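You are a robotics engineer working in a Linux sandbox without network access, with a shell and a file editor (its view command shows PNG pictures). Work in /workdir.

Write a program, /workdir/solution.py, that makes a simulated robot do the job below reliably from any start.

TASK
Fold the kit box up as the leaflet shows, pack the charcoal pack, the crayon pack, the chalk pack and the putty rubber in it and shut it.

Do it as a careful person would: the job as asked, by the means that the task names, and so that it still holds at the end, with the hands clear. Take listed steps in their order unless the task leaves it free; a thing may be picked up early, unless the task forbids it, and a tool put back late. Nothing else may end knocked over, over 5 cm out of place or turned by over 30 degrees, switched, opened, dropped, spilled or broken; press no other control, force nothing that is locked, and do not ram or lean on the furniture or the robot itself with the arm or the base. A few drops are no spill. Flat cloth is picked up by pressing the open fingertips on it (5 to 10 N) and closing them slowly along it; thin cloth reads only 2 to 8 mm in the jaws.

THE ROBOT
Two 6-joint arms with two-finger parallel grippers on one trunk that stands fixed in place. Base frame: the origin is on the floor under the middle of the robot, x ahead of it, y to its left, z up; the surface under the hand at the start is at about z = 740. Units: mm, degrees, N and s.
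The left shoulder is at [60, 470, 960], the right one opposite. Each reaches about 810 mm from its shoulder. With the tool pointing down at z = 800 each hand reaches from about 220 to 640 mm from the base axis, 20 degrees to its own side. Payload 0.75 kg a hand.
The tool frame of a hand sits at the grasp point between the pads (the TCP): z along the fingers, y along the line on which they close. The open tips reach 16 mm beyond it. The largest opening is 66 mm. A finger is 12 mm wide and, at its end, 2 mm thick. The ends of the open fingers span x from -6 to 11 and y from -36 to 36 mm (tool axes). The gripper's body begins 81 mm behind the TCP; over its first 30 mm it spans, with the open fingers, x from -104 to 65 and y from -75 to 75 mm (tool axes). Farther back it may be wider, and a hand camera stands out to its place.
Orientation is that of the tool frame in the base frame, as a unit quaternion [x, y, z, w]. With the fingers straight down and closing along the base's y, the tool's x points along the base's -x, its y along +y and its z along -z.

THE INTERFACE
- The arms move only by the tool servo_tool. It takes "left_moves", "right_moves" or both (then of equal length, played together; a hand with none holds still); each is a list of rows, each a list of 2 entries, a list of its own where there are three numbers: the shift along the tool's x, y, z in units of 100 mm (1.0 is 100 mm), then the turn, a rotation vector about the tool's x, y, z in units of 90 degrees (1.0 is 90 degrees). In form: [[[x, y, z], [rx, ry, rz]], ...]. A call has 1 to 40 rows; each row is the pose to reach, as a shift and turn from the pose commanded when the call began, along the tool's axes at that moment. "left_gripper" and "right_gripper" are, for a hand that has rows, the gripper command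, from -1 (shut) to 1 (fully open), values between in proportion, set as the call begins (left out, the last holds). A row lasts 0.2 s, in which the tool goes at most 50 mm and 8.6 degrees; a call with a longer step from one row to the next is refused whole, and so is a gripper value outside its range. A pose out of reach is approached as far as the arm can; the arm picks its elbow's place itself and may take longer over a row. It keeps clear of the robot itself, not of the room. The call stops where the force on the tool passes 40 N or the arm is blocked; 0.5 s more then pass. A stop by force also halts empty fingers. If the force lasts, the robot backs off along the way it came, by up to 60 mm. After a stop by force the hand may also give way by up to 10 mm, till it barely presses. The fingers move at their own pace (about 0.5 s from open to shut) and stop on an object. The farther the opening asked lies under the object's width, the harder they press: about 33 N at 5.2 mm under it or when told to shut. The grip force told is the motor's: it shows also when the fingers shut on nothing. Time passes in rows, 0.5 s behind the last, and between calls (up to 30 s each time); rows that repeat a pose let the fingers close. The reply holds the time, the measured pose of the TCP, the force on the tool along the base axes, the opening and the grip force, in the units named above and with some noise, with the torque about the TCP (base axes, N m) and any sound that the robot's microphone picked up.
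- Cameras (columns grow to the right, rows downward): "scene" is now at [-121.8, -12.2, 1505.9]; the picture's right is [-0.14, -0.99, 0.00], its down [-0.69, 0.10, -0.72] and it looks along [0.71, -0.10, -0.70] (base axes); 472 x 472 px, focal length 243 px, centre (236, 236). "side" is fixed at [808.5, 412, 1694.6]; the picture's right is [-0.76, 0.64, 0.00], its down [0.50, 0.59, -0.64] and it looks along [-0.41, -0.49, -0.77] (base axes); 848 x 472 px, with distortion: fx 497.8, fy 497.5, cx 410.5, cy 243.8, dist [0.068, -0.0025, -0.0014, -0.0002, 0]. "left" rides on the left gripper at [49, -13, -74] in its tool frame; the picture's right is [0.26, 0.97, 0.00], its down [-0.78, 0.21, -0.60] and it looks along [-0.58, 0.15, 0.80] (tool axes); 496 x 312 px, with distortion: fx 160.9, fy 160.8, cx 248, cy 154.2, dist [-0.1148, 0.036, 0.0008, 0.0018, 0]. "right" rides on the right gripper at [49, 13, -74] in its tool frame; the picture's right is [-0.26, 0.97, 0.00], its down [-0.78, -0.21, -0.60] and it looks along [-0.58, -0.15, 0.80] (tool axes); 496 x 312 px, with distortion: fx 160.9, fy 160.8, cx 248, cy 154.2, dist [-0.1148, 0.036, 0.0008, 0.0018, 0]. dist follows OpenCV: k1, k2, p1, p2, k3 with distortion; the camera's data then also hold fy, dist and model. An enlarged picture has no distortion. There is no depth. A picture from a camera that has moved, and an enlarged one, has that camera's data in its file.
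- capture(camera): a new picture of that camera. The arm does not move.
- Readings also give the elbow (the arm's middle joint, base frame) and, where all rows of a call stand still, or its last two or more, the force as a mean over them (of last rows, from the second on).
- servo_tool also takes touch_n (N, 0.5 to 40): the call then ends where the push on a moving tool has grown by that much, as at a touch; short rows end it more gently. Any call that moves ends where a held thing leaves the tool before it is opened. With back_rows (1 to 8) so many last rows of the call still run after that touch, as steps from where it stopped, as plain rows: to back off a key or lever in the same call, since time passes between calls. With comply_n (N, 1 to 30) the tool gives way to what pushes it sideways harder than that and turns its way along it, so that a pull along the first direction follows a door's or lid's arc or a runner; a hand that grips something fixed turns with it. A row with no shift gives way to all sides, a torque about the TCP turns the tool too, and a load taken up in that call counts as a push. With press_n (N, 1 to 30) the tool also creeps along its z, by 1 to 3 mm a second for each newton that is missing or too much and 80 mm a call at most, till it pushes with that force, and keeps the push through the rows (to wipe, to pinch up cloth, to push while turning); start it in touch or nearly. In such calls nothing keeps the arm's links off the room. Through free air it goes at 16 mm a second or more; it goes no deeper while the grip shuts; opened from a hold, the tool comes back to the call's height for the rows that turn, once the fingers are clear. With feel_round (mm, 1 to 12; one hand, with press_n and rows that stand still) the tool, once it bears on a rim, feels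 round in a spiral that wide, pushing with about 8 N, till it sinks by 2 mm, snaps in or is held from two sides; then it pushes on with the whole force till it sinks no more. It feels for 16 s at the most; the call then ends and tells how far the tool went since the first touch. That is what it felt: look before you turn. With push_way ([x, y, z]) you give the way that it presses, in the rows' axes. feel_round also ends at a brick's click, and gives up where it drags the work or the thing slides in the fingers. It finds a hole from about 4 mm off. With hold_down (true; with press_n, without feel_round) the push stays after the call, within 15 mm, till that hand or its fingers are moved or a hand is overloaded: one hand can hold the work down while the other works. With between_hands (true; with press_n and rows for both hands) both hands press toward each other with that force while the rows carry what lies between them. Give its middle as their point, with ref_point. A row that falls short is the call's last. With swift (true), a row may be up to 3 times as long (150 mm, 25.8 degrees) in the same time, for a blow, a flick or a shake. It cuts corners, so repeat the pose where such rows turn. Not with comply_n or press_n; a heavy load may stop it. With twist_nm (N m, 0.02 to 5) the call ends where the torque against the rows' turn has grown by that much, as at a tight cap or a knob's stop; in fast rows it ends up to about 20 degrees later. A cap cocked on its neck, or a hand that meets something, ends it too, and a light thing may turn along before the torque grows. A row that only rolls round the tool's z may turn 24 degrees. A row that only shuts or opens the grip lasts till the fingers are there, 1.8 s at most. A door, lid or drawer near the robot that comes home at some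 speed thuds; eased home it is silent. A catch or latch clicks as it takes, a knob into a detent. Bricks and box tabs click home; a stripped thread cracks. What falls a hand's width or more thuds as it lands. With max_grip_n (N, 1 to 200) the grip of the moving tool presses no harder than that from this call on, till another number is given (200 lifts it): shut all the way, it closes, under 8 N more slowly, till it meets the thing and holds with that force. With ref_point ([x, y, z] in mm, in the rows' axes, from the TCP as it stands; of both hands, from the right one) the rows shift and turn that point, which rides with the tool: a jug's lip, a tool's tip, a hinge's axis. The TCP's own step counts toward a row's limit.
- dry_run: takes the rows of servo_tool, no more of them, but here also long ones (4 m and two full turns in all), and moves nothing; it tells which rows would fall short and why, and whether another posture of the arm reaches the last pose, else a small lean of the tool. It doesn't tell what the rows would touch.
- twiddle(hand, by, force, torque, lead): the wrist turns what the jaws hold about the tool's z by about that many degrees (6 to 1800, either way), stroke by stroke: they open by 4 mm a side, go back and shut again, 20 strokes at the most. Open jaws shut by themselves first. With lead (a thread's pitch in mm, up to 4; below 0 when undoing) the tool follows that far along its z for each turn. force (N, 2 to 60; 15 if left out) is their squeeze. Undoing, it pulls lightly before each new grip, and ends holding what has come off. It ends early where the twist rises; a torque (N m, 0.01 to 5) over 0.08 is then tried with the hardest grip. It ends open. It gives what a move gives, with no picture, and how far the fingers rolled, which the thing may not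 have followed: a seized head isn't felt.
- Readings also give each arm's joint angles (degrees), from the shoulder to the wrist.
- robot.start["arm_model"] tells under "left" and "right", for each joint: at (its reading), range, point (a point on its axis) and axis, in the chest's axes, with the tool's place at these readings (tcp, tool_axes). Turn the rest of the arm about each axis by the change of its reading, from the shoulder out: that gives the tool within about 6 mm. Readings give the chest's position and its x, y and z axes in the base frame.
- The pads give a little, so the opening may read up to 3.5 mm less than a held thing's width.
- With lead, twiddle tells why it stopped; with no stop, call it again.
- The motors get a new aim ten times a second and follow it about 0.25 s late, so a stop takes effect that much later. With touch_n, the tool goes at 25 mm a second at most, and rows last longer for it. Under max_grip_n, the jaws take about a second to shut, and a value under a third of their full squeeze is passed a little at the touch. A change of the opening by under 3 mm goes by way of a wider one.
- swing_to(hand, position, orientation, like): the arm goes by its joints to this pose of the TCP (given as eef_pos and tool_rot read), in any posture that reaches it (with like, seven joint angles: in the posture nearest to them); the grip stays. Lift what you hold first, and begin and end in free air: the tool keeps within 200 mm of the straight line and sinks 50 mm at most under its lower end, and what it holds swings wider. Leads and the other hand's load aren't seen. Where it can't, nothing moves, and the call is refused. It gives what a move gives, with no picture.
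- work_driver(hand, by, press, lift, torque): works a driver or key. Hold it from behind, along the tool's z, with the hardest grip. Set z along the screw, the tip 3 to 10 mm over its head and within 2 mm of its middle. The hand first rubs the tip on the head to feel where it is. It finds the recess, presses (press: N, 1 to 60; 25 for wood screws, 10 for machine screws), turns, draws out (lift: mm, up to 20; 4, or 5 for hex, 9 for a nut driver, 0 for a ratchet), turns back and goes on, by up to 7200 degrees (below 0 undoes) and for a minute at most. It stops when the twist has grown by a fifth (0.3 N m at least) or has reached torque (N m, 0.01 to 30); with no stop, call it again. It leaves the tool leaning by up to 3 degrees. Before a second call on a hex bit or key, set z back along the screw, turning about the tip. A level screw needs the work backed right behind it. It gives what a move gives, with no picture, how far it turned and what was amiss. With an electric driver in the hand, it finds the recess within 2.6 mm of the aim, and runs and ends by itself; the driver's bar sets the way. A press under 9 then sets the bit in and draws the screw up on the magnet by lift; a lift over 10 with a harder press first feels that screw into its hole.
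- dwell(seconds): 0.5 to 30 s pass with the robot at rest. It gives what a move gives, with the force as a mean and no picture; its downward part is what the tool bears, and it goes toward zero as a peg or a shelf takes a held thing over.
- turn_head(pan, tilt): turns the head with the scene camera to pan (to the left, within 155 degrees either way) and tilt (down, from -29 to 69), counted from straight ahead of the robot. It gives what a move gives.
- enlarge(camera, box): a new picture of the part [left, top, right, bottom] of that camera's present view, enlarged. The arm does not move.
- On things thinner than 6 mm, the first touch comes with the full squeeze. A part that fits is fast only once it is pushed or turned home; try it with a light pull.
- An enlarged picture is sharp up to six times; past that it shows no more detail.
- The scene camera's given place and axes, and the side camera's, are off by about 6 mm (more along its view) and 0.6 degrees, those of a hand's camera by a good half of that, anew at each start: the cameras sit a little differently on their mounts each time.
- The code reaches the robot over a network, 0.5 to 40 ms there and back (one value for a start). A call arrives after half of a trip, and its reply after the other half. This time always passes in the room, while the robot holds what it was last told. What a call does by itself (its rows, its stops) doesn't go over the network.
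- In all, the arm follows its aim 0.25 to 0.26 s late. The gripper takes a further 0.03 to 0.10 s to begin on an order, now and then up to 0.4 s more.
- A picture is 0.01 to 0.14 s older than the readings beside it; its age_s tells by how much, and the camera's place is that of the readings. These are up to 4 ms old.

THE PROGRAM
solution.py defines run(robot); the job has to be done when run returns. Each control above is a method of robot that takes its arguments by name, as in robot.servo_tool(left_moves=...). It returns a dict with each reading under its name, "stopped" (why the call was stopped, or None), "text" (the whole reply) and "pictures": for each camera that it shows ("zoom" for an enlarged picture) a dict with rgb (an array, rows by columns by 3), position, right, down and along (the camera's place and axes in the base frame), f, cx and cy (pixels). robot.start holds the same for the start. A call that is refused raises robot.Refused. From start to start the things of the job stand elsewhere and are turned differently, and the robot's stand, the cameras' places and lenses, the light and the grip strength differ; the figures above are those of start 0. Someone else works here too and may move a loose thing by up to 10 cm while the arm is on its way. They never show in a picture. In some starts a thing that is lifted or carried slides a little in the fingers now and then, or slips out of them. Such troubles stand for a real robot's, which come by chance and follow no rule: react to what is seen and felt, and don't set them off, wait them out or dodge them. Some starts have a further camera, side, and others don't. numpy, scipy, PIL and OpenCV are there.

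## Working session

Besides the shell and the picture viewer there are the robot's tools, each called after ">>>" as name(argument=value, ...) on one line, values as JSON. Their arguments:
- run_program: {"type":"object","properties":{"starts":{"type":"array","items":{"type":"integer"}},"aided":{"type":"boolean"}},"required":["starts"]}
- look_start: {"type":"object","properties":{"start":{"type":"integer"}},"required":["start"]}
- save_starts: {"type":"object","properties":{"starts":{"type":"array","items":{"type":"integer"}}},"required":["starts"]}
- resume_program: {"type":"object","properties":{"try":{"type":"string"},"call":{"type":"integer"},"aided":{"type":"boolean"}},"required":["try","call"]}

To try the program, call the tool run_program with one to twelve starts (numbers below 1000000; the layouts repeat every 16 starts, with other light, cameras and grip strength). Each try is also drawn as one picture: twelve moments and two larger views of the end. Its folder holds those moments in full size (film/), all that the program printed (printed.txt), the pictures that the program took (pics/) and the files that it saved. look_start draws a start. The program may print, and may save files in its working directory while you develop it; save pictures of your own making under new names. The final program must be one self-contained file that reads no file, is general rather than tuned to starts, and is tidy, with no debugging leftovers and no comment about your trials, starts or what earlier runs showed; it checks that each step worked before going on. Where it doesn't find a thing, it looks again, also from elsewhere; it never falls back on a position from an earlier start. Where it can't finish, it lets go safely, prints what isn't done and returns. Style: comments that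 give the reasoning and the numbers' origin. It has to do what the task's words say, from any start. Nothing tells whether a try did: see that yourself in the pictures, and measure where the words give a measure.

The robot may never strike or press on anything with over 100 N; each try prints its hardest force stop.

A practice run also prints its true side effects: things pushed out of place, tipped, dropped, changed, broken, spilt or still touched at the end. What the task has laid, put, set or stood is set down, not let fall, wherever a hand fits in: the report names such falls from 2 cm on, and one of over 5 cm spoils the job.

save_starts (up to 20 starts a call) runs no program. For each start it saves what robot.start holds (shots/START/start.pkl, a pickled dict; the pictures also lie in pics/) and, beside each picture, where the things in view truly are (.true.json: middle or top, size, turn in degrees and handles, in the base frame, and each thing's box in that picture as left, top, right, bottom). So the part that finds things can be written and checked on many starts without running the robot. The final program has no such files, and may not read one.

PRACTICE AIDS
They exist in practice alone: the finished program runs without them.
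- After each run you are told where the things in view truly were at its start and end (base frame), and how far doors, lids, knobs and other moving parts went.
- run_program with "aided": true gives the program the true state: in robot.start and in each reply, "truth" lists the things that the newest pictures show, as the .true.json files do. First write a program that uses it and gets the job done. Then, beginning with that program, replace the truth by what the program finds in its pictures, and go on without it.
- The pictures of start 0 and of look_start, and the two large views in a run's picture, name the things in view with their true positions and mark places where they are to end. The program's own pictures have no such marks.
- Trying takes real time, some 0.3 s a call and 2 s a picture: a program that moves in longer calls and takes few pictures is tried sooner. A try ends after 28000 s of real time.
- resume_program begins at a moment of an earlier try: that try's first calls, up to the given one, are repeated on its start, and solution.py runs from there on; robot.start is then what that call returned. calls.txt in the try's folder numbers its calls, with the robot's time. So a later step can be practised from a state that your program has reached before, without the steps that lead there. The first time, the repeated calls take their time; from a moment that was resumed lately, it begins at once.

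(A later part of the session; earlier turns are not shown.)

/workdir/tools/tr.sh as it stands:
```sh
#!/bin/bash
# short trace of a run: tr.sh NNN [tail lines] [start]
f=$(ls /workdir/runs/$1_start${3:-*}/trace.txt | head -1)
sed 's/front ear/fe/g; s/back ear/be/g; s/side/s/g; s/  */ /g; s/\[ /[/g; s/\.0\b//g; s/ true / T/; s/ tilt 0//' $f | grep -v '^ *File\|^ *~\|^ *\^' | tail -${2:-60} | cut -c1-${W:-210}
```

```bash
cd /workdir && W=230 tools/tr.sh 078 2000 447 | sed 's/ real=[0-9]*//' | awk '/== 182 /{f=1} /== 630 /{f=0} f' | grep -v confirm | cut -c1-200
```

```text
== 182 t=399 fold s+
[194] r held 155 by 15.7 N: e [8. -3. -4.] F [10. 4. 15.] w 55.3 g 4 s+=143
[205] look [422. 67.] -174 err [-4.2 3.1] 0.9 | s+ 86/85 | fe+ -5/-6 | be+ -6/-6 | be- -41/-38
== 205 t=459 fold s+
[217] r held 161 by 18.8 N: e [1. -1. -1.] F [9. 6. 17.] w 54.3 g 1 s+=161
[228] look [423. 68.] -174 err [-3.6 3. ] 0.6 | s+ 96/96 | fe+ -44/-44 | be+ -44/-44 | be- -41/-38
== 228 t=512 hook be-, hook fe-, hook be+, hook fe+
[236] r hooked: e [1. -3. 2.] F [-9. -8. -4.] w 0 g 21 be-=5
[247] look [423. 67.] -175 err [-4. 3.3] 0.4 | be- -8/-8
== 247 t=557 fold be-, hook fe-, hook be+, hook fe+
[255] l hooked: e [-1. 1. 1.] F [-9. 7. -3.] w 0 g 20 fe-=7
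[266] look [423. 68.] -175 err [-3.8 3.6] 0.5 | fe- -6/-6
== 266 t=598 fold be-, fold fe-, hook be+, hook fe+
[278] l held 146 by -3.1 N: e [1. 2. -0.] F [-3. 1. 3.] w 0.1 g 22 fe-=143 s-=87
[289] look [423. 67.] -175 err [-3.8 3.3] 0.5 | s- 61/86 | fe- 91/84
== 289 t=645 fold s-
[301] l held 155 by 26 N: e [-15. -13. 0.] F [-17. -3. 13.] w 56.9 g 9 s-=92
[312] look [411. 73.] -168 err [-4.3 2.9] 0.6 | s- 93/92
== 312 t=701 fold be-, hook be+, hook fe+
[322] r hooked: e [2. -2. 2.] F [9. 7. 4.] w 0 g 20 be+=11
[333] look [410. 73.] -168 err [-3.7 3.1] 0.6 | be+ -2/-2
== 333 t=749 fold be-, fold be+, hook fe+
[345] r held 146 by -2.7 N: e [-1. 0. 0.] F [-5. -3. -4.] w 0.2 g 21 be+=145 s+=92
[356] look [410. 74.] -168 err [-3.7 3.6] 0.6 | s+ 92/92 | be+ 87/84
== 356 t=794 fold be-, hook fe+
[364] l hooked: e [-0. 2. 2.] F [3. -7. 3.] w 0 g 22 fe+=24
[375] look [410. 73.] -168 err [-3.9 3.1] 0.7 | fe+ 5/5
== 375 t=832 fold be-, fold fe+
drag to [424. 90.] -180
[393] look [426. 89.] -179 err [-4.2 3.8] 0.4
== 393 t=866 fold be-, fold fe+
[405] l held 146 by -2.1 N: e [2. -0. -2.] F [-1. -0. -3.] w 0 g 22 fe+=148 s+=91
[416] look [426. 89.] -179 err [-4.3 3.5] 0.4 | fe+ 88/88 | be+ 87/84
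== 416 t=911 fold be-
drag to [424. 60.] -190
[434] look [426. 61.] -189 err [-3.9 3.3] 0.5 | be+ 87/84
== 434 t=951 fold be-
[446] r held 146 by 0.3 N: e [0. -1. 1.] F [2. 3. 2.] w 0 g 22 be-=145 s-=88
[457] look [426. 61.] -189 err [-3.9 3. ] 0.5 | s- 41/86 | be- 89/85
== 457 t=1001 fold s-
[469] r held 155 by 26 N: e [-23. 13. 3.] F [-17. -0. 14.] w 57 g 9 s-=92
[480] look [420. 55.] -192 err [-4.1 3.2] 0.7 | s- 93/92 | fe- 81/84 | be+ 87/84 | be- 84/82
== 480 t=1058 square the ss
[487] l squared: e [4. 1. 0.] F [11. -8. 3.] w 0 g 22 s+=92 s-=92
[488] r squared: e [-5. 3. -1.] F [-12. -12. -4.] w 0 g 21 s+=92 s-=92
[499] look [419. 54.] -193 err [-3.5 3.2] 0.2 | be+ 87/84
== 499 t=1094 crack inner
[509] l tilted: e [0. -5. -2.] F [8. -12. 21.] w 53.1 g 13 inner=21.6
[521] look [419. 47.] -192 err [-3.3 3.4] 0.5 | be+ 88/84 | inner 5/5
== 521 t=1131 raise the front
[530] l lift 2: e [2. -0. -1.] F [-4. -1. -7.] w 54.3 g 1 front=24.6 top=7.5 inner=14.2 fe+=88 fe-=85 s+=92 s-=90
[532] l lift 4: e [-0. 3. 2.] F [7. -4. 0.] w 53.8 g 1 front=81.6 top=6.7 inner=13.7 fe+=89 fe-=89 s+=92 s-=89
[543] look [419. 48.] -192 err [-3.2 2.8] 0.5 | s- 94/89 | fe- 82/85 | be+ 87/84 | front 41/43 | inner 10/9
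== 543 t=1176 roll the front
[552] l upright: e [-0. -1. -1.] F [2. -5. -5.] w 33.3 g 0 front=90.5 top=5.2 inner=10.5 fe+=90 fe-=90 s+=92 s-=88
[554] l top by 0: e [1. -1. -4.] F [2. -1. 8.] w 26.1 g 2 front=87.8 top=97.3 inner=18.1 fe+=90 fe-=90 s+=91 s-=90
[556] l slid: e [1. -1. -2.] F [7. -3. 6.] w 46.7 g 1 front=90.5 top=97.7 inner=19.7
[558] l rolled: e [0. -0. 1.] F [9. -2. 7.] w 40 g 2 front=90.4 top=98.1 inner=59.3
[560] l low: e [2. -1. -2.] F [10. -4. 8.] w 39.8 g 1 front=88.9 top=96.9 inner=61.8
STOP 561 stopped in row 2 (right hand): the force on the tool passed its limit at 40 N (the readings are from after the stop); the commanded pose is now the measured one ['roll:2166', 'roll_front:1675
roll the front: stopped in row 2 (right hand): the force on the tool passed its limit at 40 N (the readings are from after the stop); the commanded pose is now the measured one
[561] withdraw
[580] look [419. 50.] -192 err [-3.8 3.4] 0.9 | s- 93/90 | fe- 82/87 | be+ 87/84 | front 49/52 | top 64/56 | inner 49/56
== 580 t=1228 square the ss
[587] l squared: e [4. 1. -1.] F [11. -9. 4.] w 0.1 g 22 s+=92 s-=92
[588] r squared: e [-5. 2. 0.] F [-15. -13. -4.] w 0 g 22 s+=92 s-=92
[599] look [418. 49.] -192 err [-3.6 2.7] 0.6 | fe- 82/89 | be+ 88/84 | top 64/55 | inner 45/56
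== 599 t=1261 roll the front
[608] l upright: e [-1. -7. -3.] F [7. -7. 5.] w 34.5 g 4 front=71.3 top=56.8 inner=62.1 fe+=89 fe-=89 s+=92 s-=92
[610] l top by 0: e [-1. -5. 5.] F [9. -5. 9.] w 27.2 g 8 front=74.8 top=38.8 inner=83.7 fe+=89 fe-=89 s+=92 s-=92
STOP 611 stopped in row 5 (left hand): the force on the tool passed its limit at 42 N (the readings are from after the stop); the commanded pose is now the measured one ['roll:2166', 'roll_front:1671'
roll the front: stopped in row 5 (left hand): the force on the tool passed its limit at 42 N (the readings are from after the stop); the commanded pose is now the measured one
[611] withdraw
[630] look [420. 49.] -193 err [-3.4 3.9] 0.5 | fe- 82/89 | be+ 88/84 | top 49/44 | inner 50/56
```

```bash
cd /workdir && W=230 tools/tr.sh 078 2000 442 | sed 's/ real=[0-9]*//' | awk '/== 795 /{f=1} f' | head -30 | cut -c1-220; cat src/f_fold.py
```

```text
== 795 t=1640 count the packs
[803] look [407. 31.] 180 err [0.3 -1.3] -0.1
 char u-66..70 v-66..-28 err 2 -1 True cray u-35..65 v-20..36 err 2 -1 True chal u-69..17 v46..92 err -9 -1 True putt u25..65 v46..92 err -3 -2 True
== 803 t=1656 nudge be+
[807] confirm 0.1 317/360 140/170
[815] r held 104 by -4 N: e [-0. -1. -0.] F [0. -1. 2.] w 0 g 17 be+=105 s+=90
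[826] look [407. 31.] 180 err [0.3 -0.7] -0 | be+ 89/87
== 826 t=1696 nudge be-
[830] confirm 1.8 345/385 156/179
[838] r held 104 by -4 N: e [-2. -2. 1.] F [1. 2. 2.] w 0 g 16 be-=106 s-=90
[849] look [407. 32.] 180 err [0.9 -1.4] 0.1 | be+ 90/87 | wing- 100/83
== 849 t=1738 lift the lid
[853] confirm 0.5 317/391 153/178
[858] r pinched: e [-1. -2. 0.] F [4. 3. 5.] w 2.3 g 13 lid=0
[861] r lifted: e [-1. 1. -1.] F [6. 10. -1.] w 2.3 g 13 lid=10 wing+=99 tilt 1
[873] look [407. 32.] 180 err [0.6 -0.5] 0.2 | be+ 90/87 | back 12/12 | lid -4/-4 | wing- 100/83
== 873 t=1788 shut the lid
[877] confirm 1 251/360 127/142
STOP 882 stopped in row 10 (right hand): the force on the tool passed its limit at 40 N (the readings are from after the stop); the commanded pose is now the measured one ['take:2517', 'take:2303', 'shut_lid:1828', 'held
shut the lid: stopped in row 10 (right hand): the force on the tool passed its limit at 40 N (the readings are from after the stop); the commanded pose is now the measured one
[882] withdraw
[897] LOOK FAILED [416. 56.] 201 err [64. -101.] 7.2 | be+ -30/87 | back 54/29 | lid 25/16 | wing- 100/81 | flap -12/79
[910] LOOK FAILED [372. 84.] 198 err [20. -74.] 4.2 | s+ 78/89 | fe+ 33/90 | fe- -6/90 | be+ 18/87 | be- -3/86 | front 0/90 | top 0/91 | inner 72/89 | back 12/29 | lid 72/16 | wing+ 78/98 | wing- 100/81 | flap -12/79
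[927] LOOK FAILED [372. 92.] 195 err [20. -66.] 1.2 | s+ 78/89 | fe+ -6/90 | fe- -6/90 | be+ 18/87 | be- -3/86 | front 0/90 | top 0/91 | inner 72/89 | back 12/29 | lid 72/16 | wing+ 78/98 | wing- 45/81 | flap -12/79
between steps: the pictures do not fit the box
[927] withdraw
[942] LOOK FAILED [372. 88.] 195 err [20. -70.] 1.2 | s+ 78/89 | fe+ -6/90 | fe- -6/90 | be+ 18/87 | be- -3/86 | front 0/90 | top 0/91 | inner 72/89 | back 50/29 | lid 24/16 | wing+ 21/98 | wing- 45/? | flap 72/79
[955] LOOK FAILED [372. 88.] 195 err [20. -70.] 1.2 | s+ 78/89 | fe+ -6/90 | fe- -6/90 | be+ 18/87 | be- 24/86 | front 0/90 | top 0/91 | inner 72/89 | back 50/29 | lid 24/16 | wing+ 21/98 | flap 39/79
[972] LOOK FAILED [372. 88.] 195 err [20. -70.] 1.2 | s+ 78/89 | fe+ -6/90 | fe- -6/90 | be+ 18/87 | be- -12/86 | front 0/90 | top 0/91 | inner 72/89 | back 24/29 | lid 47/16 | wing+ 69/98 | flap 39/79
between steps: the pictures do not fit the box


WIDTH = {'side+': 53, 'side-': 53, 'wing+': 45, 'wing-': 45, 'flap': 45, 'inner': 52}      # from crease to free edge
TILT = 27.
PRESS = 25.
# A crease is stiff for its first 15 degrees and then gives way at a steady torque, so of several creases in a row
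# only the most loaded one bends.  The tables give angles of the front wall, its top and the inner wall.
FRONT = 'front', 'top', 'inner'
LIFT = [(0, 1, 4), (10, 5, 9), (25, 8, 13), (50, 7, 12), (82, 5, 10)]       # with the edge on one finger's pad
# Under one fingertip; with how far from its crease the inner wall is touched, the tool's tilt, and the push.  The top
# has to press the ears down, and takes more load than the inner crease only as long as the tip is close to that.
ROLL = [(0, 1, 7, 13, 50, 0), (66, 3, 8, 13, 48, 3), (91, 5, 10, 13, 45, 6), (91, 45, 12, 12, 38, 14),
        (91, 94, 14, 12, 22, 16), (91, 80, 12, 33, 22, 3), (91, 95, 22, 35, 18, 7), (90, 96, 38, 38, 12, 8),
        (89, 96, 52, 41, 3, 9), (89, 96, 64, 44, -6, 11)]


def stands(box):
    """Whether the front wall is up; unless the inner wall is down behind it, it springs back to about 50 degrees."""
    return box.angles['front'] > 75


class Folder(Handler):
    front_home = False

    def spots(self, name):
        """Places along a crease at which to take its panel, with their costs."""
        reach = 0 if name == 'inner' else 60 if 'side' in name else 30
        return [(spot, abs(spot) / 15) for spot in range(-reach, reach + 1, 30)]

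    def anchors(self, name, boxes):
        """Ways to hold the box down while a panel at one of its ends is folded, and the panels that are touched in it."""
        if self.front_home:              # the packs may cover the base by now
            return self.holds('top', [(u, -158, abs(u) / 40) for u in (0, 40, -40, 70, -70)], boxes), NAMES[:10]
        end = np.sign(PANELS[name][1][1])
        spots = [(u, -end * v, abs(u) / 30 + v / 30) for u, v in product((0, 40, -40), (0, 30, 55))]
        return self.holds('base', spots, boxes), ['base']

    def plan_crack(self, box, name):
        hinge, out, _ = box.crease(name)
        span = WIDTH[name] + 10

        def maker(spot, flip, lean):
            def pose(tilt, inward=0., down=0., shove=0.):
                """The tool is tilted about the inner fingertip, which stands 11 mm inside the crease."""
                tip = hinge + spot * np.cross(UP, out) - (11 + inward) * out + (HALF + 5.5 * abs(sind(lean))) * UP
                return tip_at(tip, tilted(out, tilt, flip) @ about_y(lean), -flip * span / 2, -down * UP - shove * out)
            return pose

        return self.best([Plan(hand, [(make(-4, -7), box), (make(TILT, TILT / 5), box)], span, abs(lean) / 6 + cost, make)
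                          for hand, (spot, cost), flip, lean in product(self.hands, self.spots(name), (1, -1), (0, 12, -12))
                          for make in [maker(spot, flip, lean)]], NAMES)

    def crack(self, name):
        """Gives a flat panel a first bend, after which its edge stays high enough for a fingertip to get under it.

        One fingertip presses the card down beside the crease, the other is closed on the cut edge and takes it up by
        friction as the tool tilts.  The edge slips at about 1.5 degrees for each newton on it, and 30 degrees are
        needed.  So the hand also shoves the box along the table: then the friction of the arm's joints cannot take
        the force off the edge.
        """
        box = self.known.box
        plan = self.plan_crack(box, name)
        hand, pose, span, out = plan.hand, plan.make, plan.opening, box.crease(name)[1]
        level = -np.degrees(np.arcsin(CARD_TOP / span))              # one tip on the card, the other on the table
        start, seat = (shifted(pose(level - 2, inward), span * sind(2) * UP) for inward in (-7, 0))
        self.make_room(plan)
        self.arrive((hand, start, span))
        # The outer tip first runs along the table against the edge, which puts the inner one right whatever the error.
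        self.move(hand, [shifted(start, 7 * UP), start], step=14)
        self.move(hand, [start._replace(push=-2 * UP), seat._replace(push=-2 * UP - 3 * out)], step=4)
        self.move(hand, [pose(level - 1, 0, 4, 3), pose(level - 1, 0, PRESS, 6)])
        down = PRESS + np.clip(PRESS - 1 - hand.force[2], 0, 12)     # a stretched arm loses much of it to friction
        # The load passes to the inner tip while the fingers close slowly, so that the outer one bites low on the edge.
        self.move(hand, [pose(tilt, 0, down, 8) for tilt in np.linspace(level - .7, level + 2, 6)], span - 18, max_grip_n=4)
        tilts = np.r_[level + 2:3:.7, 3:TILT:1.4, [TILT] * 8]
        way = [pose(tilt, tilt / 5, down, 10) for tilt in tilts]
        self.move(hand, way[:8], span - 22, max_grip_n=15)
        self.move(hand, way[8:])
        self.trace(hand, 'tilted', name, True)
        slipped = hand.width < WIDTH[name] - 10
        self.move(hand, [shifted(hand.now, 0)._replace(push=-5 * UP)])
        self.move(hand, [shifted(hand.aim, 0), shifted(hand.aim, 12 * UP)], span, max_grip_n=200)
        self.move(hand, [hand.backed(hand.aim)])
        self.known.set_crease(name, 2 if slipped else 11, 4)

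    def plan_sweep(self, box, name, held):
        (hinge, out, _), parent = box.crease(name), PANELS[name][0]

        def maker(spot, flip, lean, tilt):
            R = tilted(-out, tilt, -flip) @ about_y(lean)
            face = out * sind(tilt + 4) + UP * cosd(tilt + 4)            # the pad leans out by 4 degrees

            def pose(angle, along=0., across=0.):
                """The fingertip reaches 13 mm past the edge, and pushes along the panel and across it."""
                e, n = out * cosd(angle) + UP * sind(angle), UP * cosd(angle) - out * sind(angle)
                tip = hinge + spot * np.cross(UP, out) + WIDTH[name] * e - HALF * n - 13 * (face if angle < 86 - tilt else e)
                tip[2] = max(tip[2], TABLE)
                return tip_at(tip + 5.5 * abs(sind(lean)) * (face if angle < 90 else -n), R, flip * SLACK / 2,
                              across * n - along * e)
            return pose

        stages = [(angle, box.but({name: angle})) for angle in (40, 75, 110, held) if angle > box.angles[name]]
        strokes = [Plan(hand, [(shifted(make(box.angles[name]), 10 * out), box)] + [(make(angle), b) for angle, b in stages],
                        SLACK, abs(lean) / 10 + cost + (14 - tilt) / 5, make)
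                   for hand, (spot, cost), flip, lean, tilt
                   in product(self.hands, self.spots(name), (1, -1), (0, 20, -20, 35, -35), (7, 14))
                   for make in [maker(spot, flip, lean, tilt)]]
        # The other hand presses on the neighbouring panel, clear of where this one comes down.
        (u, v), (du, dv) = PANELS[name][1:3]
        spots = [(u - far * du + aside * dv, v - far * dv + aside * du, far / 30 + abs(aside) / 15)
                 for far, aside in product((75, 110, 140), (0, 30, -30, 55, -55, 78, -78))]
        return self.best_pair(strokes, [n for n in NAMES if hangs_on(n, name)] + [parent],
                              self.holds(parent, spots, [box] + [b for _, b in stages]), [parent])

    def sweep(self, name, wanted, held):
        """Bends a panel on over with the pad of one finger, so far that it springs back to the wanted angle."""
        box = self.known.box
        stroke, hold = self.plan_sweep(box, name, held)
        hand, pose, out, start = stroke.hand, stroke.make, box.crease(name)[1], box.angles[name]
        spot = self.take_places(stroke, hold, shifted(stroke.stations[0][0], UP))
        arc = np.linspace(start, held, int((held - start) / 8) + 2)
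        force = 14.
        self.held_move(hand, spot, [pose(angle, 5 * (angle < 55), min(2 + (angle - start) / 7, force)) for angle in arc], step=8)
        for _ in range(4):
            miss = (pose(held).p - hand.now.p) @ (UP * cosd(held) - out * sind(held))
            force = np.clip(force + miss, 0, 26)
            self.held_move(hand, spot, [pose(held, 0, force)] * (14 if 'side' in name else 7))
        self.trace(hand, 'held %.0f by %.1f N' % (held, force), name, True)
        self.held_move(hand, spot, [pose(angle) for angle in np.linspace(held, wanted - 15, 7)], step=14)
        self.let_go()
        self.known.set_crease(name, wanted, 12)
        for ear in CREASES:
            if PANELS[ear][0] == name:           # their feet were pressed on the front and back walls
                self.known.set_crease(ear, -18, 15)

    def plan_ear(self, box, name, held):
        hinge, out, inward = box.crease(name)
        rise, start = np.cross(out, inward) * np.sign(np.cross(out, inward)[2]), box.angles[name]

        def maker(swings, lean, flip):
            def pose(angle, force=0., clear=0.):
                """A high push would tip the side wall in, and the ear's foot would catch in the next crease."""
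                e, n = out * cosd(angle) + inward * sind(angle), inward * cosd(angle) - out * sind(angle)
                swing, far = np.interp(angle, (25, 100), swings), np.interp(angle, (25, 70), (52, 46))
                R = tilted(-out * cosd(swing) - unit(inward * [1, 1, 0]) * sind(swing), lean, flip)
                return against(hinge - 17 * rise + far * e - HALF * n, n, R, 0, force, clear)
            return pose

        stages = [(angle, box.but({name: angle})) for angle in (25, 60, 100, held) if angle > start]
        strokes = [Plan(hand, [(make(start, 0, 18), box)] + [(make(angle), b) for angle, b in stages], 0,
                        (first + 40) / 4 + abs(last - 20) / 10 + (lean - 33) / 5, make)
                   for hand, first, last, lean, flip in product(self.hands, (-40, -25, -10, 5), (0, 20), (33, 42), (1, -1))
                   for make in [maker((first, last), lean, flip)]]
        strokes = [plan for plan in strokes if self.room(plan.hand.spheres(plan.stations[0][0], 0), box, ['front', 'back']) > 2]
        return self.best_pair(strokes, [name, PANELS[name][0], 'base', 'front', 'back', *self.stowed],
                              *self.anchors(name, [b for _, b in stages[-2:]]))

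    def fold_ear(self, name, wanted, held):
        """Pushes an ear round its upright crease with the shut fingers, tips first."""
        box = self.known.box
        stroke, hold = self.plan_ear(box, name, held)
        hand, pose, start = stroke.hand, stroke.make, box.angles[name]
        spot = self.take_places(stroke, hold, stroke.stations[0][0])
        force = 5.
        self.held_move(hand, spot, [pose(angle, force * (angle - start) / (held - start))
                                    for angle in np.linspace(start, held, int((held - start) / 8) + 2)])
        for _ in range(4):
            miss = (pose(held).p - hand.now.p) @ pose(held, 1).push
            force = np.clip(force + miss, -4, 14)
            self.held_move(hand, spot, [pose(held, force)] * 7)
        self.trace(hand, 'held %.0f by %.1f N' % (held, force), [name, PANELS[name][0]], True)
        self.held_move(hand, spot, [pose(angle) for angle in np.linspace(held, wanted - 25, 6)], step=14)
        self.let_go()
        self.known.set_crease(name, wanted, 10)
        self.unsettle(PANELS[name][0])

    def unsettle(self, *names):
        """A push on a neighbour moves a crease within its play of some 8 degrees."""
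        for name in names:
            self.known.loosen(CREASE_AT + CREASES.index(name), 4)

    def plan_hook(self, box, name):
        hinge, out, inward = box.crease(name)
        rise, start = np.cross(out, inward) * np.sign(np.cross(out, inward)[2]), box.angles[name]

        def maker(R):
            def pose(angle, force=0., clear=0.):
                """13 mm behind their end the shut fingers are about 14 mm thick either way; there they meet the top edge."""
                e, n = out * cosd(angle) + inward * sind(angle), inward * cosd(angle) - out * sind(angle)
                return tip_at(hinge + 24 * rise + 33 * e - (9 + clear) * n + 14 * R[:, 2], R, 0, force * n)
            return pose

        strokes = [Plan(hand, [(make(start, 0, 14), box), (make(20), box.but({name: 20}))], 0, cost, make)
                   for hand in self.hands for R, cost in leaning(hand, hinge, (0, 15, 28, 38), (0, 30, -30))
                   for make in [maker(R)]]
        return self.best_pair(strokes, [name], *self.anchors(name, [box]))

    def hook_ear(self, name):
        """Draws an ear that is bent backward in by its top edge; from behind it, the hand would be out of reach."""
        box = self.known.box
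        stroke, hold = self.plan_hook(box, name)
        hand, pose = stroke.hand, stroke.make
        spot = self.take_places(stroke, hold, stroke.stations[0][0])
        self.held_move(hand, spot, [pose(angle, 3) for angle in np.r_[box.angles[name]:20:8, [20] * 12]])
        self.trace(hand, 'hooked', [name], True)
        self.held_move(hand, spot, [pose(-5, 0, 3)])
        self.let_go()
        self.known.set_crease(name, 0, 10)
        self.unsettle(PANELS[name][0])

    def plan_square(self, box):
        def plans(name):
            hinge, out, _ = box.crease(name)
            away = (WIDTH[name] * max(cosd(box.angles[name]), 0) + 14) * out
            for hand, v, tilt, flip, lean in product(self.hands, (0, 50, -50), (0, 12), (1, -1), (0, 20, -20)):
                # The finger's back slopes by 22 degrees, and meets the wall's top edge 15 mm over the tip.
                point = hinge + v * np.cross(UP, out) + 38 * UP + (15 * sind(22 - tilt) - 5) * out
                pose = against(point, -out, tilted(-out, tilt, flip) @ about_y(lean))
                yield Plan(hand, [(pose, box), (shifted(pose, away), box)], 0, abs(v) / 30 + abs(lean) / 10)

        return self.best_pair(plans('side+'), NAMES, plans('side-'), NAMES)

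    def square_sides(self):
        """Pushes both sides upright at once.  A crease has some 8 degrees of play, which folding the ears takes up
        outward; then the ears stand too high for the front to be rolled over them."""
        plans = self.plan_square(self.known.box)
        hands, (inner, outer) = [plan.hand for plan in plans], zip(*([pose for pose, _ in plan.stations] for plan in plans))
        self.arrive(*((hand, pose, 0) for hand, pose in zip(hands, outer)))
        self.move_together(hands, [outer], 18)
        self.move_together(hands, [inner] * 4, 6)
        for hand in hands: self.trace(hand, 'squared', ['side+', 'side-'], True)
        self.move_together(hands, [outer])
        self.let_go()
        for name in ('side+', 'side-'):
            self.known.set_crease(name, 90, 2)

    def plan_raise(self, box):
        inward = box.way(0, 1)
        pad = UP * sind(41) - inward * cosd(41)                          # up along the lower finger's pad

        def maker(u, flip, lean):
            def lift(stage, along=0., across=0.):
                """Pose with the inner wall's edge on the lower finger's pad, and the box as it is then."""
                b = box.but(dict(zip(FRONT, along_table(LIFT, stage))))
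                edge, (_, to_crease, normal) = b.on('inner', u, -213, -HALF), b.frames['inner'][0].T
                tip = edge + 14 * to_crease if to_crease[2] < -pad[2] else edge - min(14, (edge[2] - TABLE - 1) / pad[2]) * pad
                return tip_at(tip + 5.5 * abs(sind(lean)) * pad, tilted(inward, 45, flip) @ about_y(lean), -flip * SLACK / 2,
                              along * to_crease + across * normal), b
            return lift

        strokes = [Plan(hand, [(shifted(lift(0)[0], -12 * inward), box), lift(2), lift(4)], SLACK, abs(lean) / 6 + abs(u) / 15, lift)
                   for hand, u, flip, lean in product(self.hands, (0, 15, -15), (1, -1), (0, 12, -12))
                   for lift in [maker(u, flip, lean)]]
        return self.best_pair(strokes, NAMES, *self.anchors('front', [b for _, b in strokes[0].stations]))

    def raise_front(self):
        """Lifts the front wall by the inner wall's edge, so far that both fingers can then get behind it."""
        box = self.known.box
        stroke, hold = self.plan_raise(box)
        hand, lift, inward = stroke.hand, stroke.make, box.way(0, 1)
        spot = self.take_places(stroke, hold, stroke.stations[0][0])
        names = ['front', 'top', 'inner', 'front ear+', 'front ear-', 'side+', 'side-']
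        self.held_move(hand, spot, [lift(0, 3)[0]], step=2.5)            # the flat card is hard to a push along it
        self.held_move(hand, spot, [lift(k, 3 * (k < 1.5), 1 + 1.5 * k)[0] for k in np.linspace(0, 2, 9)], step=6)
        self.trace(hand, 'lift 2', names, True)
        self.held_move(hand, spot, [lift(k, 0, 1 + 1.5 * k)[0] for k in np.r_[2:4:.25, [4] * 20]])
        self.trace(hand, 'lift 4', names, True)
        self.held_move(hand, spot, [lift(3)[0], lift(2.6)[0], shifted(lift(2.6)[0], -50 * inward)], step=20)
        self.let_go()
        for name, angle in zip(FRONT, (42, 1, 9)):
            self.known.set_crease(name, angle, 8)

    def pincher(self, box, u, flip, lean):
        def pinch(v, height, opening, down=0., out=0.):
            """The fingers straddle the front wall, leaning in so that the inner one touches with its tip at v."""
            R = tilted(box.way(0, 1), -8, flip) @ about_y(lean)
            return tip_at(box.at(u, v, height + 5.5 * abs(sind(lean))), R, flip * opening / 2, box.way(0, -out, -down))
        return pinch

    def plan_roll(self, box):
        """A wall that stands has been rolled before and is only seated again."""
        inward, start = box.way(0, 1), [box.angles[name] for name in FRONT]
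        table = [(*np.maximum(row[:3], np.minimum(start, (91, 60, 45) if i else 180)), *row[3:]) for i, row in enumerate(ROLL)]

        def maker(u, flip, lean):
            def roll(stage, more=0., clear=0.):
                """Pose, box and opening with the upper tip on the inner wall and the lower behind the front wall."""
                *angles, far, tilt, force = along_table(table, stage)
                b = box.but(dict(zip(FRONT, angles)))
                point, normal = b.on('inner', u, -161.4 - far, -HALF), b.frames['inner'][0][:, 2]
                opening = np.interp(stage, (2, 2.01, 4, 4.01, 6, 6.01), (34, 26, 26, 46, 46, 40))
                pose = against(point, normal, tilted(inward, tilt, flip) @ about_y(lean), flip * opening / 2, force + more, clear)
                # Once the inner wall is level, the push on it no longer holds the front wall up.
                return pose._replace(push=pose.push + np.interp(stage, (3, 4, 5, 6), (0, 7, 4, 0)) * inward), b, opening
            return roll

        strokes, seated = [], box.but(dict.fromkeys(FRONT, 90))
        for hand, u, flip, lean in product(self.hands, (0, 20, -20), (1, -1), (0, 15, -15)):
            roll, pinch = maker(u, flip, lean), self.pincher(box, u, flip, lean)
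            first = roll(0, 0, 20)[0]
            stations = [(shifted(first, -45 * first.R[:, 2]), box), (first, box)] + [roll(stage)[:2] for stage in (2, 4, 7)]
            strokes.append(Plan(hand, stations * (not stands(box)) + [(pinch(-76, 5, 40), seated), (pinch(-93.5, 5, 24), seated)],
                                40, abs(lean) / 6 + abs(u) / 15, (roll, pinch)))
        return self.best_pair(strokes, NAMES, *self.anchors('front', [box, seated]))

    def roll_front(self):
        """Raises the front wall, and rolls its top and the inner wall over the ears till the tabs are home."""
        stroke, hold = self.plan_roll(self.known.box)
        hand, (roll, pinch) = stroke.hand, stroke.make
        spot = self.take_places(stroke, hold, stroke.stations[0][0])

        def follow(stages, more=0.):
            self.held_move(hand, spot, [roll(stage, more)[0] for stage in stages], roll(stages[-1])[2], hold_n=FIRM, max_grip_n=200)

        if not stands(self.known.box):
            self.held_move(hand, spot, [stroke.stations[1][0]], roll(0)[2], step=18)
            follow(np.linspace(0, 2, 8))
            self.trace(hand, 'upright', FRONT + ('front ear+', 'front ear-', 'side+', 'side-'), True)
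            follow(np.linspace(2.1, 4, 12))
            more, (pose, bent, _) = 0., roll(4)
            for _ in range(5):
                self.trace(hand, 'top by %.0f' % more, FRONT + ('front ear+', 'front ear-', 'side+', 'side-'), True)
                miss = (pose.p - hand.now.p) @ bent.frames['inner'][0][:, 2]
                if miss < 2:
                    break
                more = min(more + miss, 8)
                follow([4] * 9, more)
            follow([4.5, 5, 5.5, 6])
            self.trace(hand, 'slid', FRONT, True)
            follow([6.5, 7, 7.5, 8, 8.5, 9, 9, 9])
            self.trace(hand, 'rolled', FRONT, True)
        self.seat_front(hand, spot, pinch)

    def seat_front(self, hand, spot, pinch):
        """The tabs scrape the base from 21 degrees on, and only a pinch at the wall's foot gets them over their slots.

        The pinch also keeps them from dropping, so then one fingertip holds the wall there and strokes it down.
        """
        go = partial(self.held_move, hand, spot, step=4, hold_n=FIRM)
        go([pinch(-76, 4, 40, 8, 8)] * 3, 40, max_grip_n=200)
        self.trace(hand, 'low', FRONT, True)
        go([pinch(v, 5, v + 107.5, 2, 10) for v in (-76, -81, -87, -92) + (-93.5,) * 6], 0, step=7)
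        self.trace(hand, 'pinched', FRONT, True)
        go([pinch(-93.5, 6, 14, 0, 18)] * 2)
        go([pinch(-93.5, 6, 24, 0, 18)] * 4 + [pinch(-93.5, 6, 24, 10, 22)] * 8 + [pinch(-93.5, 3, 24, 14, 22)] * 6, 24, step=6)
        self.trace(hand, 'one finger', FRONT, True)
        for _ in range(3):
            if self.clicks < 2:
                go([pinch(-93.5, 3, 24, 0, 7)] + [pinch(-93.5, 17, 24, -4, 7)] * 3 + [pinch(-93.5, 17, 24, 0, 22)] * 3
                   + [pinch(-93.5, 11, 24, 14, 22)] * 6 + [pinch(-93.5, 3, 24, 14, 22)] * 3, step=3)
                self.trace(hand, 'stroked', FRONT, True)
        go([pinch(-93.5, 5, 24)] * 2)
        go([hand.aim] * 2 + [hand.backed(hand.aim)], OPEN, step=20)
        self.let_go()
        for name, angle in zip(FRONT, (90, 80, 100)):
            self.known.set_crease(name, angle, 8)

    def plan_press(self, box):
        return self.best([Plan(hand, [(tip_at(box.at(0, -96.5, 58), R), box)], 30, abs(tilt) / 3)
                          for hand, tilt, flip in product(self.hands, (0, 12, -12), (1, -1))
                          for R in [tilted(box.way(1, 0), 0, flip) @ about_y(tilt)]], NAMES)

    def press_front(self):
        """Presses on the front wall's top with both fingertips, which takes the tabs through their slots."""
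        plan = self.plan_press(self.known.box)
        hand, top = plan.hand, plan.stations[0][0]
        self.make_room(plan)
        self.arrive((hand, shifted(top, -30 * UP), plan.opening))
        self.move(hand, [shifted(top, 10 * UP), top], step=12)
        for force in (14, 28):
            self.move(hand, [top._replace(push=-force * UP)] * 4)
        self.trace(hand, 'pressed', FRONT, True)
        self.move(hand, [top, hand.backed(top)])
        for name in FRONT:
            self.known.set_crease(name, 90, 4)
```

```bash
cd /workdir && for s in 442 437 440 435 448; do echo "## $s"; W=230 tools/tr.sh 078 2000 $s | sed 's/ real=[0-9]*//' | awk '/crack wing/{f=1} /shut the lid/{f=0} f' | grep '^==\|wing' | grep -v 'crack\|tilted' | sed 's/\[[-0-9. ]*\]//g; s/look *[-0-9]* err *[-0-9.]*//' | cut -c1-110 | tr '\n' ';' | cut -c1-1500; echo; done; cat src/e_job.py
```

```text
## 442
  | wing- 13/?; r held 162 by 0 N: e  F  w 53.1 g 0 wing-=165;  | wing- 100/98;  | wing+ 8/?;== 589 t=1242 fold wing+; r held 162 by 0 N: e  F  w 54 g 0 wing+=11;  | wing+ 7/11;  | be+ 89/86 | wing+ 18/18;== 634 t=1340 fold wing+;== 652 t=1389 fold wing+; r held 162 by 4.3 N: e  F  w 54.2 g 1 wing+=165;  | be+ 89/86 | wing+ 98/98;== 675 t=1436 pack the charcoal pack;== 693 t=1476 pack the charcoal pack;== 707 t=1502 pack the crayon pack;== 721 t=1523 pack the putty rubber;== 736 t=1550 pack the chalk pack;== 757 t=1574 pack the chalk pack;== 772 t=1599 count the packs;== 780 t=1615 pack the chalk pack;== 795 t=1640 count the packs;== 803 t=1656 nudge be+;== 826 t=1696 nudge be-;  | be+ 90/87 | wing- 100/83;== 849 t=1738 lift the lid; r lifted: e  F  w 2.3 g 13 lid=10 wing+=99 tilt 1;  | be+ 90/87 | back 12/12 | lid -4/-4 | wing- 100/83;

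## 437
  | wing+ 8/10;  | wing- 12/?;== 646 t=1352 fold wing-, fold wing+; r held 162 by 0 N: e  F  w 53.6 g 0 wing-=171;  | wing- 104/102;== 669 t=1408 fold wing+; r held 162 by 0 N: e  F  w 53.5 g 0 wing+=10;  | be+ 89/86 | wing+ 17/?;== 714 t=1500 fold wing+; r held 162 by 0.3 N: e  F  w 54.5 g 1 wing+=163;  | be+ 89/86 | wing+ 98/97;== 737 t=1550 pack the charcoal pack;== 755 t=1589 pack the charcoal pack;== 769 t=1615 pack the crayon pack;== 783 t=1639 pack the putty rubber;== 798 t=1667 pack the chalk pack;== 812 t=1688 count the packs;== 820 t=1704 pack the charcoal pack;== 834 t=1724 count the packs;== 843 t=1742 nudge be+;  | be+ 91/87 | top 88/91 | wing+ 97/91;== 866 t=1784 nudge be-;  | be+ 92/87 | top 88/91 | wing+ 97/91 | wing- 103/89;== 889 t=1823 lift the lid; r lifted: e  F  w 2.1 g 17 lid=8 wing+=98 tilt 1;  | be+ 92/87 | top 88/91 | back 10/12 | lid -1/-3 | wing+ 97/97 | wing- 103/89;

## 440
  | be+ 90/87 | wing- 11/?; r held 162 by 0 N: e  F  w 53.4 g 0 wing-=170;  | be+ 90/87 | wing- 104/101;  | be+ 91/87 | wing+ 4/6;  | be+ 91/87 | wing+ 12/14;== 708 t=1396 fold wing+; r held 162 by 0 N: e  F  w 53.8 g 0 wing+=163;  | be+ 91/87 | wing+ 96/96;== 731 t=1446 pack the charcoal pack;== 749 t=1487 pack the charcoal pack;== 763 t=1510 pack the crayon pack;== 777 t=1532 pack the putty rubber;== 794 t=1567 pack the chalk pack;== 808 t=1590 count the packs;== 816 t=1603 pack the putty rubber;== 831 t=1630 count the packs;== 839 t=1644 nudge be+;== 862 t=1686 nudge be-;  | wing- 103/88;== 885 t=1726 lift the lid; r lifted: e  F  w 2.2 g 17 lid=9 wing+=96 tilt 2;  | s- 94/90 | back 12/12 | lid -4/-4 | wing- 103/88;

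## 435
  | be- 87/84 | wing+ 9/?; l held 162 by 0 N: e  F  w 53.4 g 0 wing+=166;  | be- 87/84 | wing+ 100/?;  | be- 87/84 | wing- 8/8;== 631 t=1260 fold wing-; l held 162 by 5.9 N: e  F  w 54.1 g 2 wing-=153;  | be- 87/84 | wing- 90/90;== 654 t=1310 pack the putty rubber;== 672 t=1351 pack the putty rubber;== 686 t=1375 pack the chalk pack;== 700 t=1396 pack the crayon pack;== 715 t=1425 pack the charcoal pack;== 729 t=1448 count the packs;== 737 t=1463 nudge be+;== 760 t=1502 nudge be-;== 783 t=1541 lift the lid; l lifted: e  F  w 2 g 16 lid=10 wing-=91 tilt 2;  | be- 89/84 | top 88/92 | back 11/12 | lid -2/-4 | wing+ 100/85;

## 448
  | be+ 90/86 | wing- 7/7; r held 162 by 0 N: e  F  w 53.6 g 0 wing-=170;  | be+ 90/86 | wing- 104/?;  | be+ 90/86 | wing- 103/101 | flap 4/6;  | be+ 90/86 | wing- 103/? | flap 15/15;  | be+ 90/86 | wing+ 5/6 | wing- 103/101;  | be+ 90/86 | wing+ 12/14;== 739 t=1456 fold wing+; r held 162 by 6.3 N: e  F  w 54.2 g 1 wing+=157;  | be+ 90/86 | wing+ 93/93 | wing- 103/?;== 762 t=1506 pack the charcoal pack;== 780 t=1545 pack the charcoal pack;== 794 t=1571 pack the crayon pack;== 812 t=1600 pack the crayon pack;== 827 t=1626 pack the putty rubber;== 844 t=1657 pack the chalk pack;== 858 t=1681 count the packs;== 866 t=1694 pack the putty rubber;== 881 t=1719 count the packs;  | wing- 103/100;== 889 t=1734 pack the chalk pack;== 904 t=1758 count the packs;  | be+ 90/86 | wing- 103/?;== 912 t=1772 nudge be+;== 935 t=1814 nudge be-;== 958 t=1857 lift the lid; r lifted: e  F  w 1.9 g 18 lid=8 wing+=93 tilt 1;  | s- 94/90 | back 12/12 | lid -3/-3 | wing- 103/85;


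# ---------------------------------------------------------------------------------------------------- folding
CARD_TOP = 2 * HALF
HOLD, FIRM = 18., 25.                                # N with which one hand holds the card down for the other
SLACK = 54.                                          # opening of a hand that folds with one finger
# A way for one hand to do something: poses to be checked, each with the box as it will be then, and their maker.
Plan = namedtuple('Plan', 'hand stations opening cost make', defaults=[None])


def held_for(angle):
    """A crease that is held for 8 s springs back to 0.63 of the angle, less 5 degrees."""
    return (angle + 5) / .63


def rest_after(held):
    return .63 * held - 5


def leaning(hand, point, leans, swings=(0,), headings=(0, 90, 180, 270)):
    """Orientations that lean toward the hand's shoulder or swing from there, each with a small cost."""
    for lean, swing, heading in product(leans, swings, headings):
        if lean or not swing:
            away = about_z(swing) @ unit((point - shoulder(hand.side)) * [1, 1, 0])
            yield tool_frame(away * sind(lean) - UP * cosd(lean), np.cross(UP, away)) @ about_z(heading), lean / 15


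def shut_tip(point, R, push=(0., 0., 0.)):
    """The pose that brings the lowest corner of the shut fingers' end (11 by 4 mm) down on a point."""
    return tip_at(point + (5.5 * abs(R[2, 0]) + 2 * abs(R[2, 1])) * UP, R, 0, push)


def against(point, normal, R, y=0., force=0., clear=0.):
    """The pose in which the foremost corner of a fingertip (or of both, if y is 0) pushes a point along the normal."""
    lead = 2 * abs(normal @ R[:, 1]) if y == 0 else 2 * max(0, np.sign(y) * normal @ R[:, 1])
    return tip_at(point - (5.5 * abs(normal @ R[:, 0]) + lead + clear) * normal, R, y, force * normal)


def tilted(toward, tilt, flip):
    """Fingers that point down and by this angle toward a level direction, and close along it."""
    return tool_frame(toward * sind(tilt) - UP * cosd(tilt), flip * (toward * cosd(tilt) + UP * sind(tilt)))


def along_table(rows, stage):
    """The values at a fractional row number."""
    return [np.interp(stage, range(len(rows)), column) for column in zip(*rows)]


class Handler(Watcher):
    """Chooses hands and postures, and has one hand hold the box while the other works on it."""
    failures = 0                         # of the present step; the more, the more another posture is left to chance

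    def ranked(self, plans, touched):
        """The plans within reach as (worth, plan, spheres), those with most room to joint limits and things first."""
        found = []
        for plan in plans:
            if all(plan.hand.margin(pose) > 0 for pose, _ in plan.stations):
                joints, margins = zip(*(arm_joints(plan.hand.side, pose.p, pose.R) for pose, _ in plan.stations))
                spheres = [plan.hand.spheres(pose, plan.opening) for pose, _ in plan.stations]
                room = min(self.room(each, box, touched) for each, (_, box) in zip(spheres, plan.stations))
                if room > -4 and np.all(np.abs(np.diff(joints, axis=0)) < 120):      # no joint passes its end between them
                    chance = self.dice.normal(0, min(self.failures, 3))
                    found.append((min(*margins, 10) + min(room, 15) - plan.cost + chance, plan, spheres))
        if not found:
            raise NoPlan('no hand can get there')
        return sorted(found, key=lambda entry: -entry[0])

    def best(self, plans, touched=()):
        return self.ranked(plans, touched)[0][1]

    def best_pair(self, strokes, touched, holds, pressed):
        """The stroke for one hand and the hold for the other that have most room, also to each other."""
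        strokes, holds, best = self.ranked(strokes, touched), self.ranked(holds, pressed), (-np.inf,)
        for (worth, stroke, spheres), (more, hold, fixed) in product(strokes[:60], holds):
            if hold.hand is not stroke.hand and worth + more + 20 > best[0]:
                gap = gap_between([np.concatenate(part) for part in zip(*spheres)], fixed[0])
                if gap > 2 and worth + more + min(gap, 20) > best[0]:
                    best = worth + more + min(gap, 20), stroke, hold
        if len(best) == 1:
            raise NoPlan('the two hands cannot get there together')
        return best[1:]

    def holds(self, panel, spots, boxes):
        """Ways to press a shut hand on a panel at one of the spots (u, v, cost), while the box passes these states."""
        for hand, (u, v, cost) in product(self.hands, spots):
            point = boxes[0].on(panel, u, v) + HALF * UP
            for R, more in leaning(hand, point, (0, 20, 35, 45), (0, 35, -35)):
                yield Plan(hand, [(shut_tip(point, R), box) for box in boxes], 0, cost + more)

    def make_room(self, plan):
        """Parks the other hand unless it is well clear of a plan for one hand."""
        hand, other = plan.hand, self.other(plan.hand)
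        poses = [pose for pose, _ in plan.stations]
        if min(gap_between(hand.spheres(pose), other.spheres()) for pose in poses + [hand.backed(poses[0])]) < 90:
            self.park(other)

    def bring(self, goals):
        """Takes hands to their goals (hand, pose, opening) in the order that is free, or else parks one first."""
        waiting = list(goals)
        for attempt in range(6):
            for goal in waiting:
                try:
                    self.travel(*goal)
                except NoWay:
                    continue
                waiting = [other for other in waiting if other is not goal]
                break
            else:
                in_the_way = self.other(waiting[attempt % len(waiting)][0])
                self.park(in_the_way)
                waiting = [goal for goal in waiting if goal[0] is not in_the_way] + [goal for goal in goals if goal[0] is in_the_way]
            if not waiting:
                return
        raise NoWay("the hands are in each other's way")

    def arrive(self, *goals):
        """Brings hands over the poses (hand, pose, opening) at which they are to touch the box."""
        self.bring([(hand, hand.backed(pose), opening) for hand, pose, opening in goals])
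        self.confirm(goals[0][0])

    def held_move(self, hand, hold, way, opening=None, step=10., hold_n=HOLD, **options):
        """Moves a hand while the other presses on the card and takes up most of the sideways push."""
        if opening is not None:
            hand.opening = opening
            options[hand.name + '_gripper'] = float(np.clip(2 * opening / OPEN - 1, -1, 1))
        return self.move_together([hand, self.other(hand)], [
            [pose, hold._replace(push=-hold_n * UP - .6 * pose.push * [1, 1, 0])] for pose in way], step, **options)

    def take_places(self, stroke, hold, first):
        """Brings the holding hand down on the card and the other to the first pose of its stroke."""
        spot = hold.stations[0][0]
        self.arrive((hold.hand, spot, 0), (stroke.hand, first, stroke.opening))
        self.move_together([stroke.hand, hold.hand], [[shifted(first, 8 * UP), shifted(spot, 8 * UP)], [first, spot]], 18)
        self.held_move(stroke.hand, spot, [first])
        return spot

    def let_go(self):
        self.move_together(self.hands, [[shifted(hand.aim, 0) for hand in self.hands],
                                        [hand.backed(hand.aim) for hand in self.hands]], 25)

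    def plan_drag(self, box, goal):
        """For each hand the poses in which it slides its end of the box to the goal."""
        stages, ways = [box.toward(goal, k) for k in np.linspace(0, 1, 4)], []
        for hand in self.hands:
            along = (200, 300)
            if hand.side * box.way(0, -1)[1] > 0:
                along = (-130, -60) if box.angles['front'] < 8 else (-40, 10)
            plans = [Plan(hand, [(shut_tip(b.at(u, v, CARD_TOP), about_z(b.yaw - stages[1].yaw) @ R), b) for b in stages],
                          0, cost + abs(u) / 25 + (v in (-60, 200)))
                     for u, v in product((-55, 0, 55), along) for R, cost in leaning(hand, stages[1].at(u, v), (0, 15, 30))]
            ways.append([pose for pose, _ in self.best(plans, ['base', 'front', 'lid']).stations])
        return ways

    def tow(self, goal):
        """Slides the box to a place by its front wall, for when the packs leave no room for a hand on the base."""
        stages = [self.known.box.toward(goal, k) for k in np.linspace(0, 1, 4)]
        plan = self.best([Plan(hand, [(tip_at(b.at(u, -98, 34), tilted(b.way(0, 1), 0, flip) @ about_y(lean)), b) for b in stages],
                               30, abs(lean) / 10 + abs(u) / 20)
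                          for hand, u, flip, lean in product(self.hands, (0, 40, -40), (1, -1), (0, 18, -18, 32, -32))],
                         ['front', 'top', 'inner'])
        hand, way = plan.hand, [pose for pose, _ in plan.stations]
        self.make_room(plan)
        self.arrive((hand, way[0], plan.opening))
        self.move(hand, way[:1], step=12)
        self.grip(hand, 0)
        self.move(hand, way + way[-1:] * 3, step=8)
        self.grip(hand, plan.opening)
        self.move(hand, [hand.backed(hand.aim)])
        self.known.place_box(*goal.origin[:2], goal.yaw, 15)

    def drag(self, goal):
        """Slides the box to a place under one shut hand at each end; fingers hold better on card than card on table."""
        ways = self.plan_drag(self.known.box, goal)
        self.arrive(*((hand, way[0], 0) for hand, way in zip(self.hands, ways)))
        rows = list(zip(*ways))
        self.move_together(self.hands, [[shifted(pose, 8 * UP) for pose in rows[0]], rows[0]], step=15)
        pulls = [6 * unit(way[-1].p - way[0].p + 1e-6) * min(1, np.linalg.norm(way[-1].p - way[0].p) / 10) for way in ways]
        self.move_together(self.hands, [[pose._replace(push=-15 * UP) for pose in rows[0]]] + [
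            [pose._replace(push=pull - 15 * UP) for pose, pull in zip(row, pulls)] for row in rows], step=10)
        for _ in range(2):               # the soft arms lag behind
            pulls = [pull + (pose.p - hand.now.p) * [1, 1, 0] for pull, pose, hand in zip(pulls, rows[-1], self.hands)]
            self.move_together(self.hands, [[pose._replace(push=pull - 15 * UP) for pose, pull in zip(rows[-1], pulls)]] * 2)
        self.let_go()
        self.known.place_box(*goal.origin[:2], goal.yaw, 15)
```

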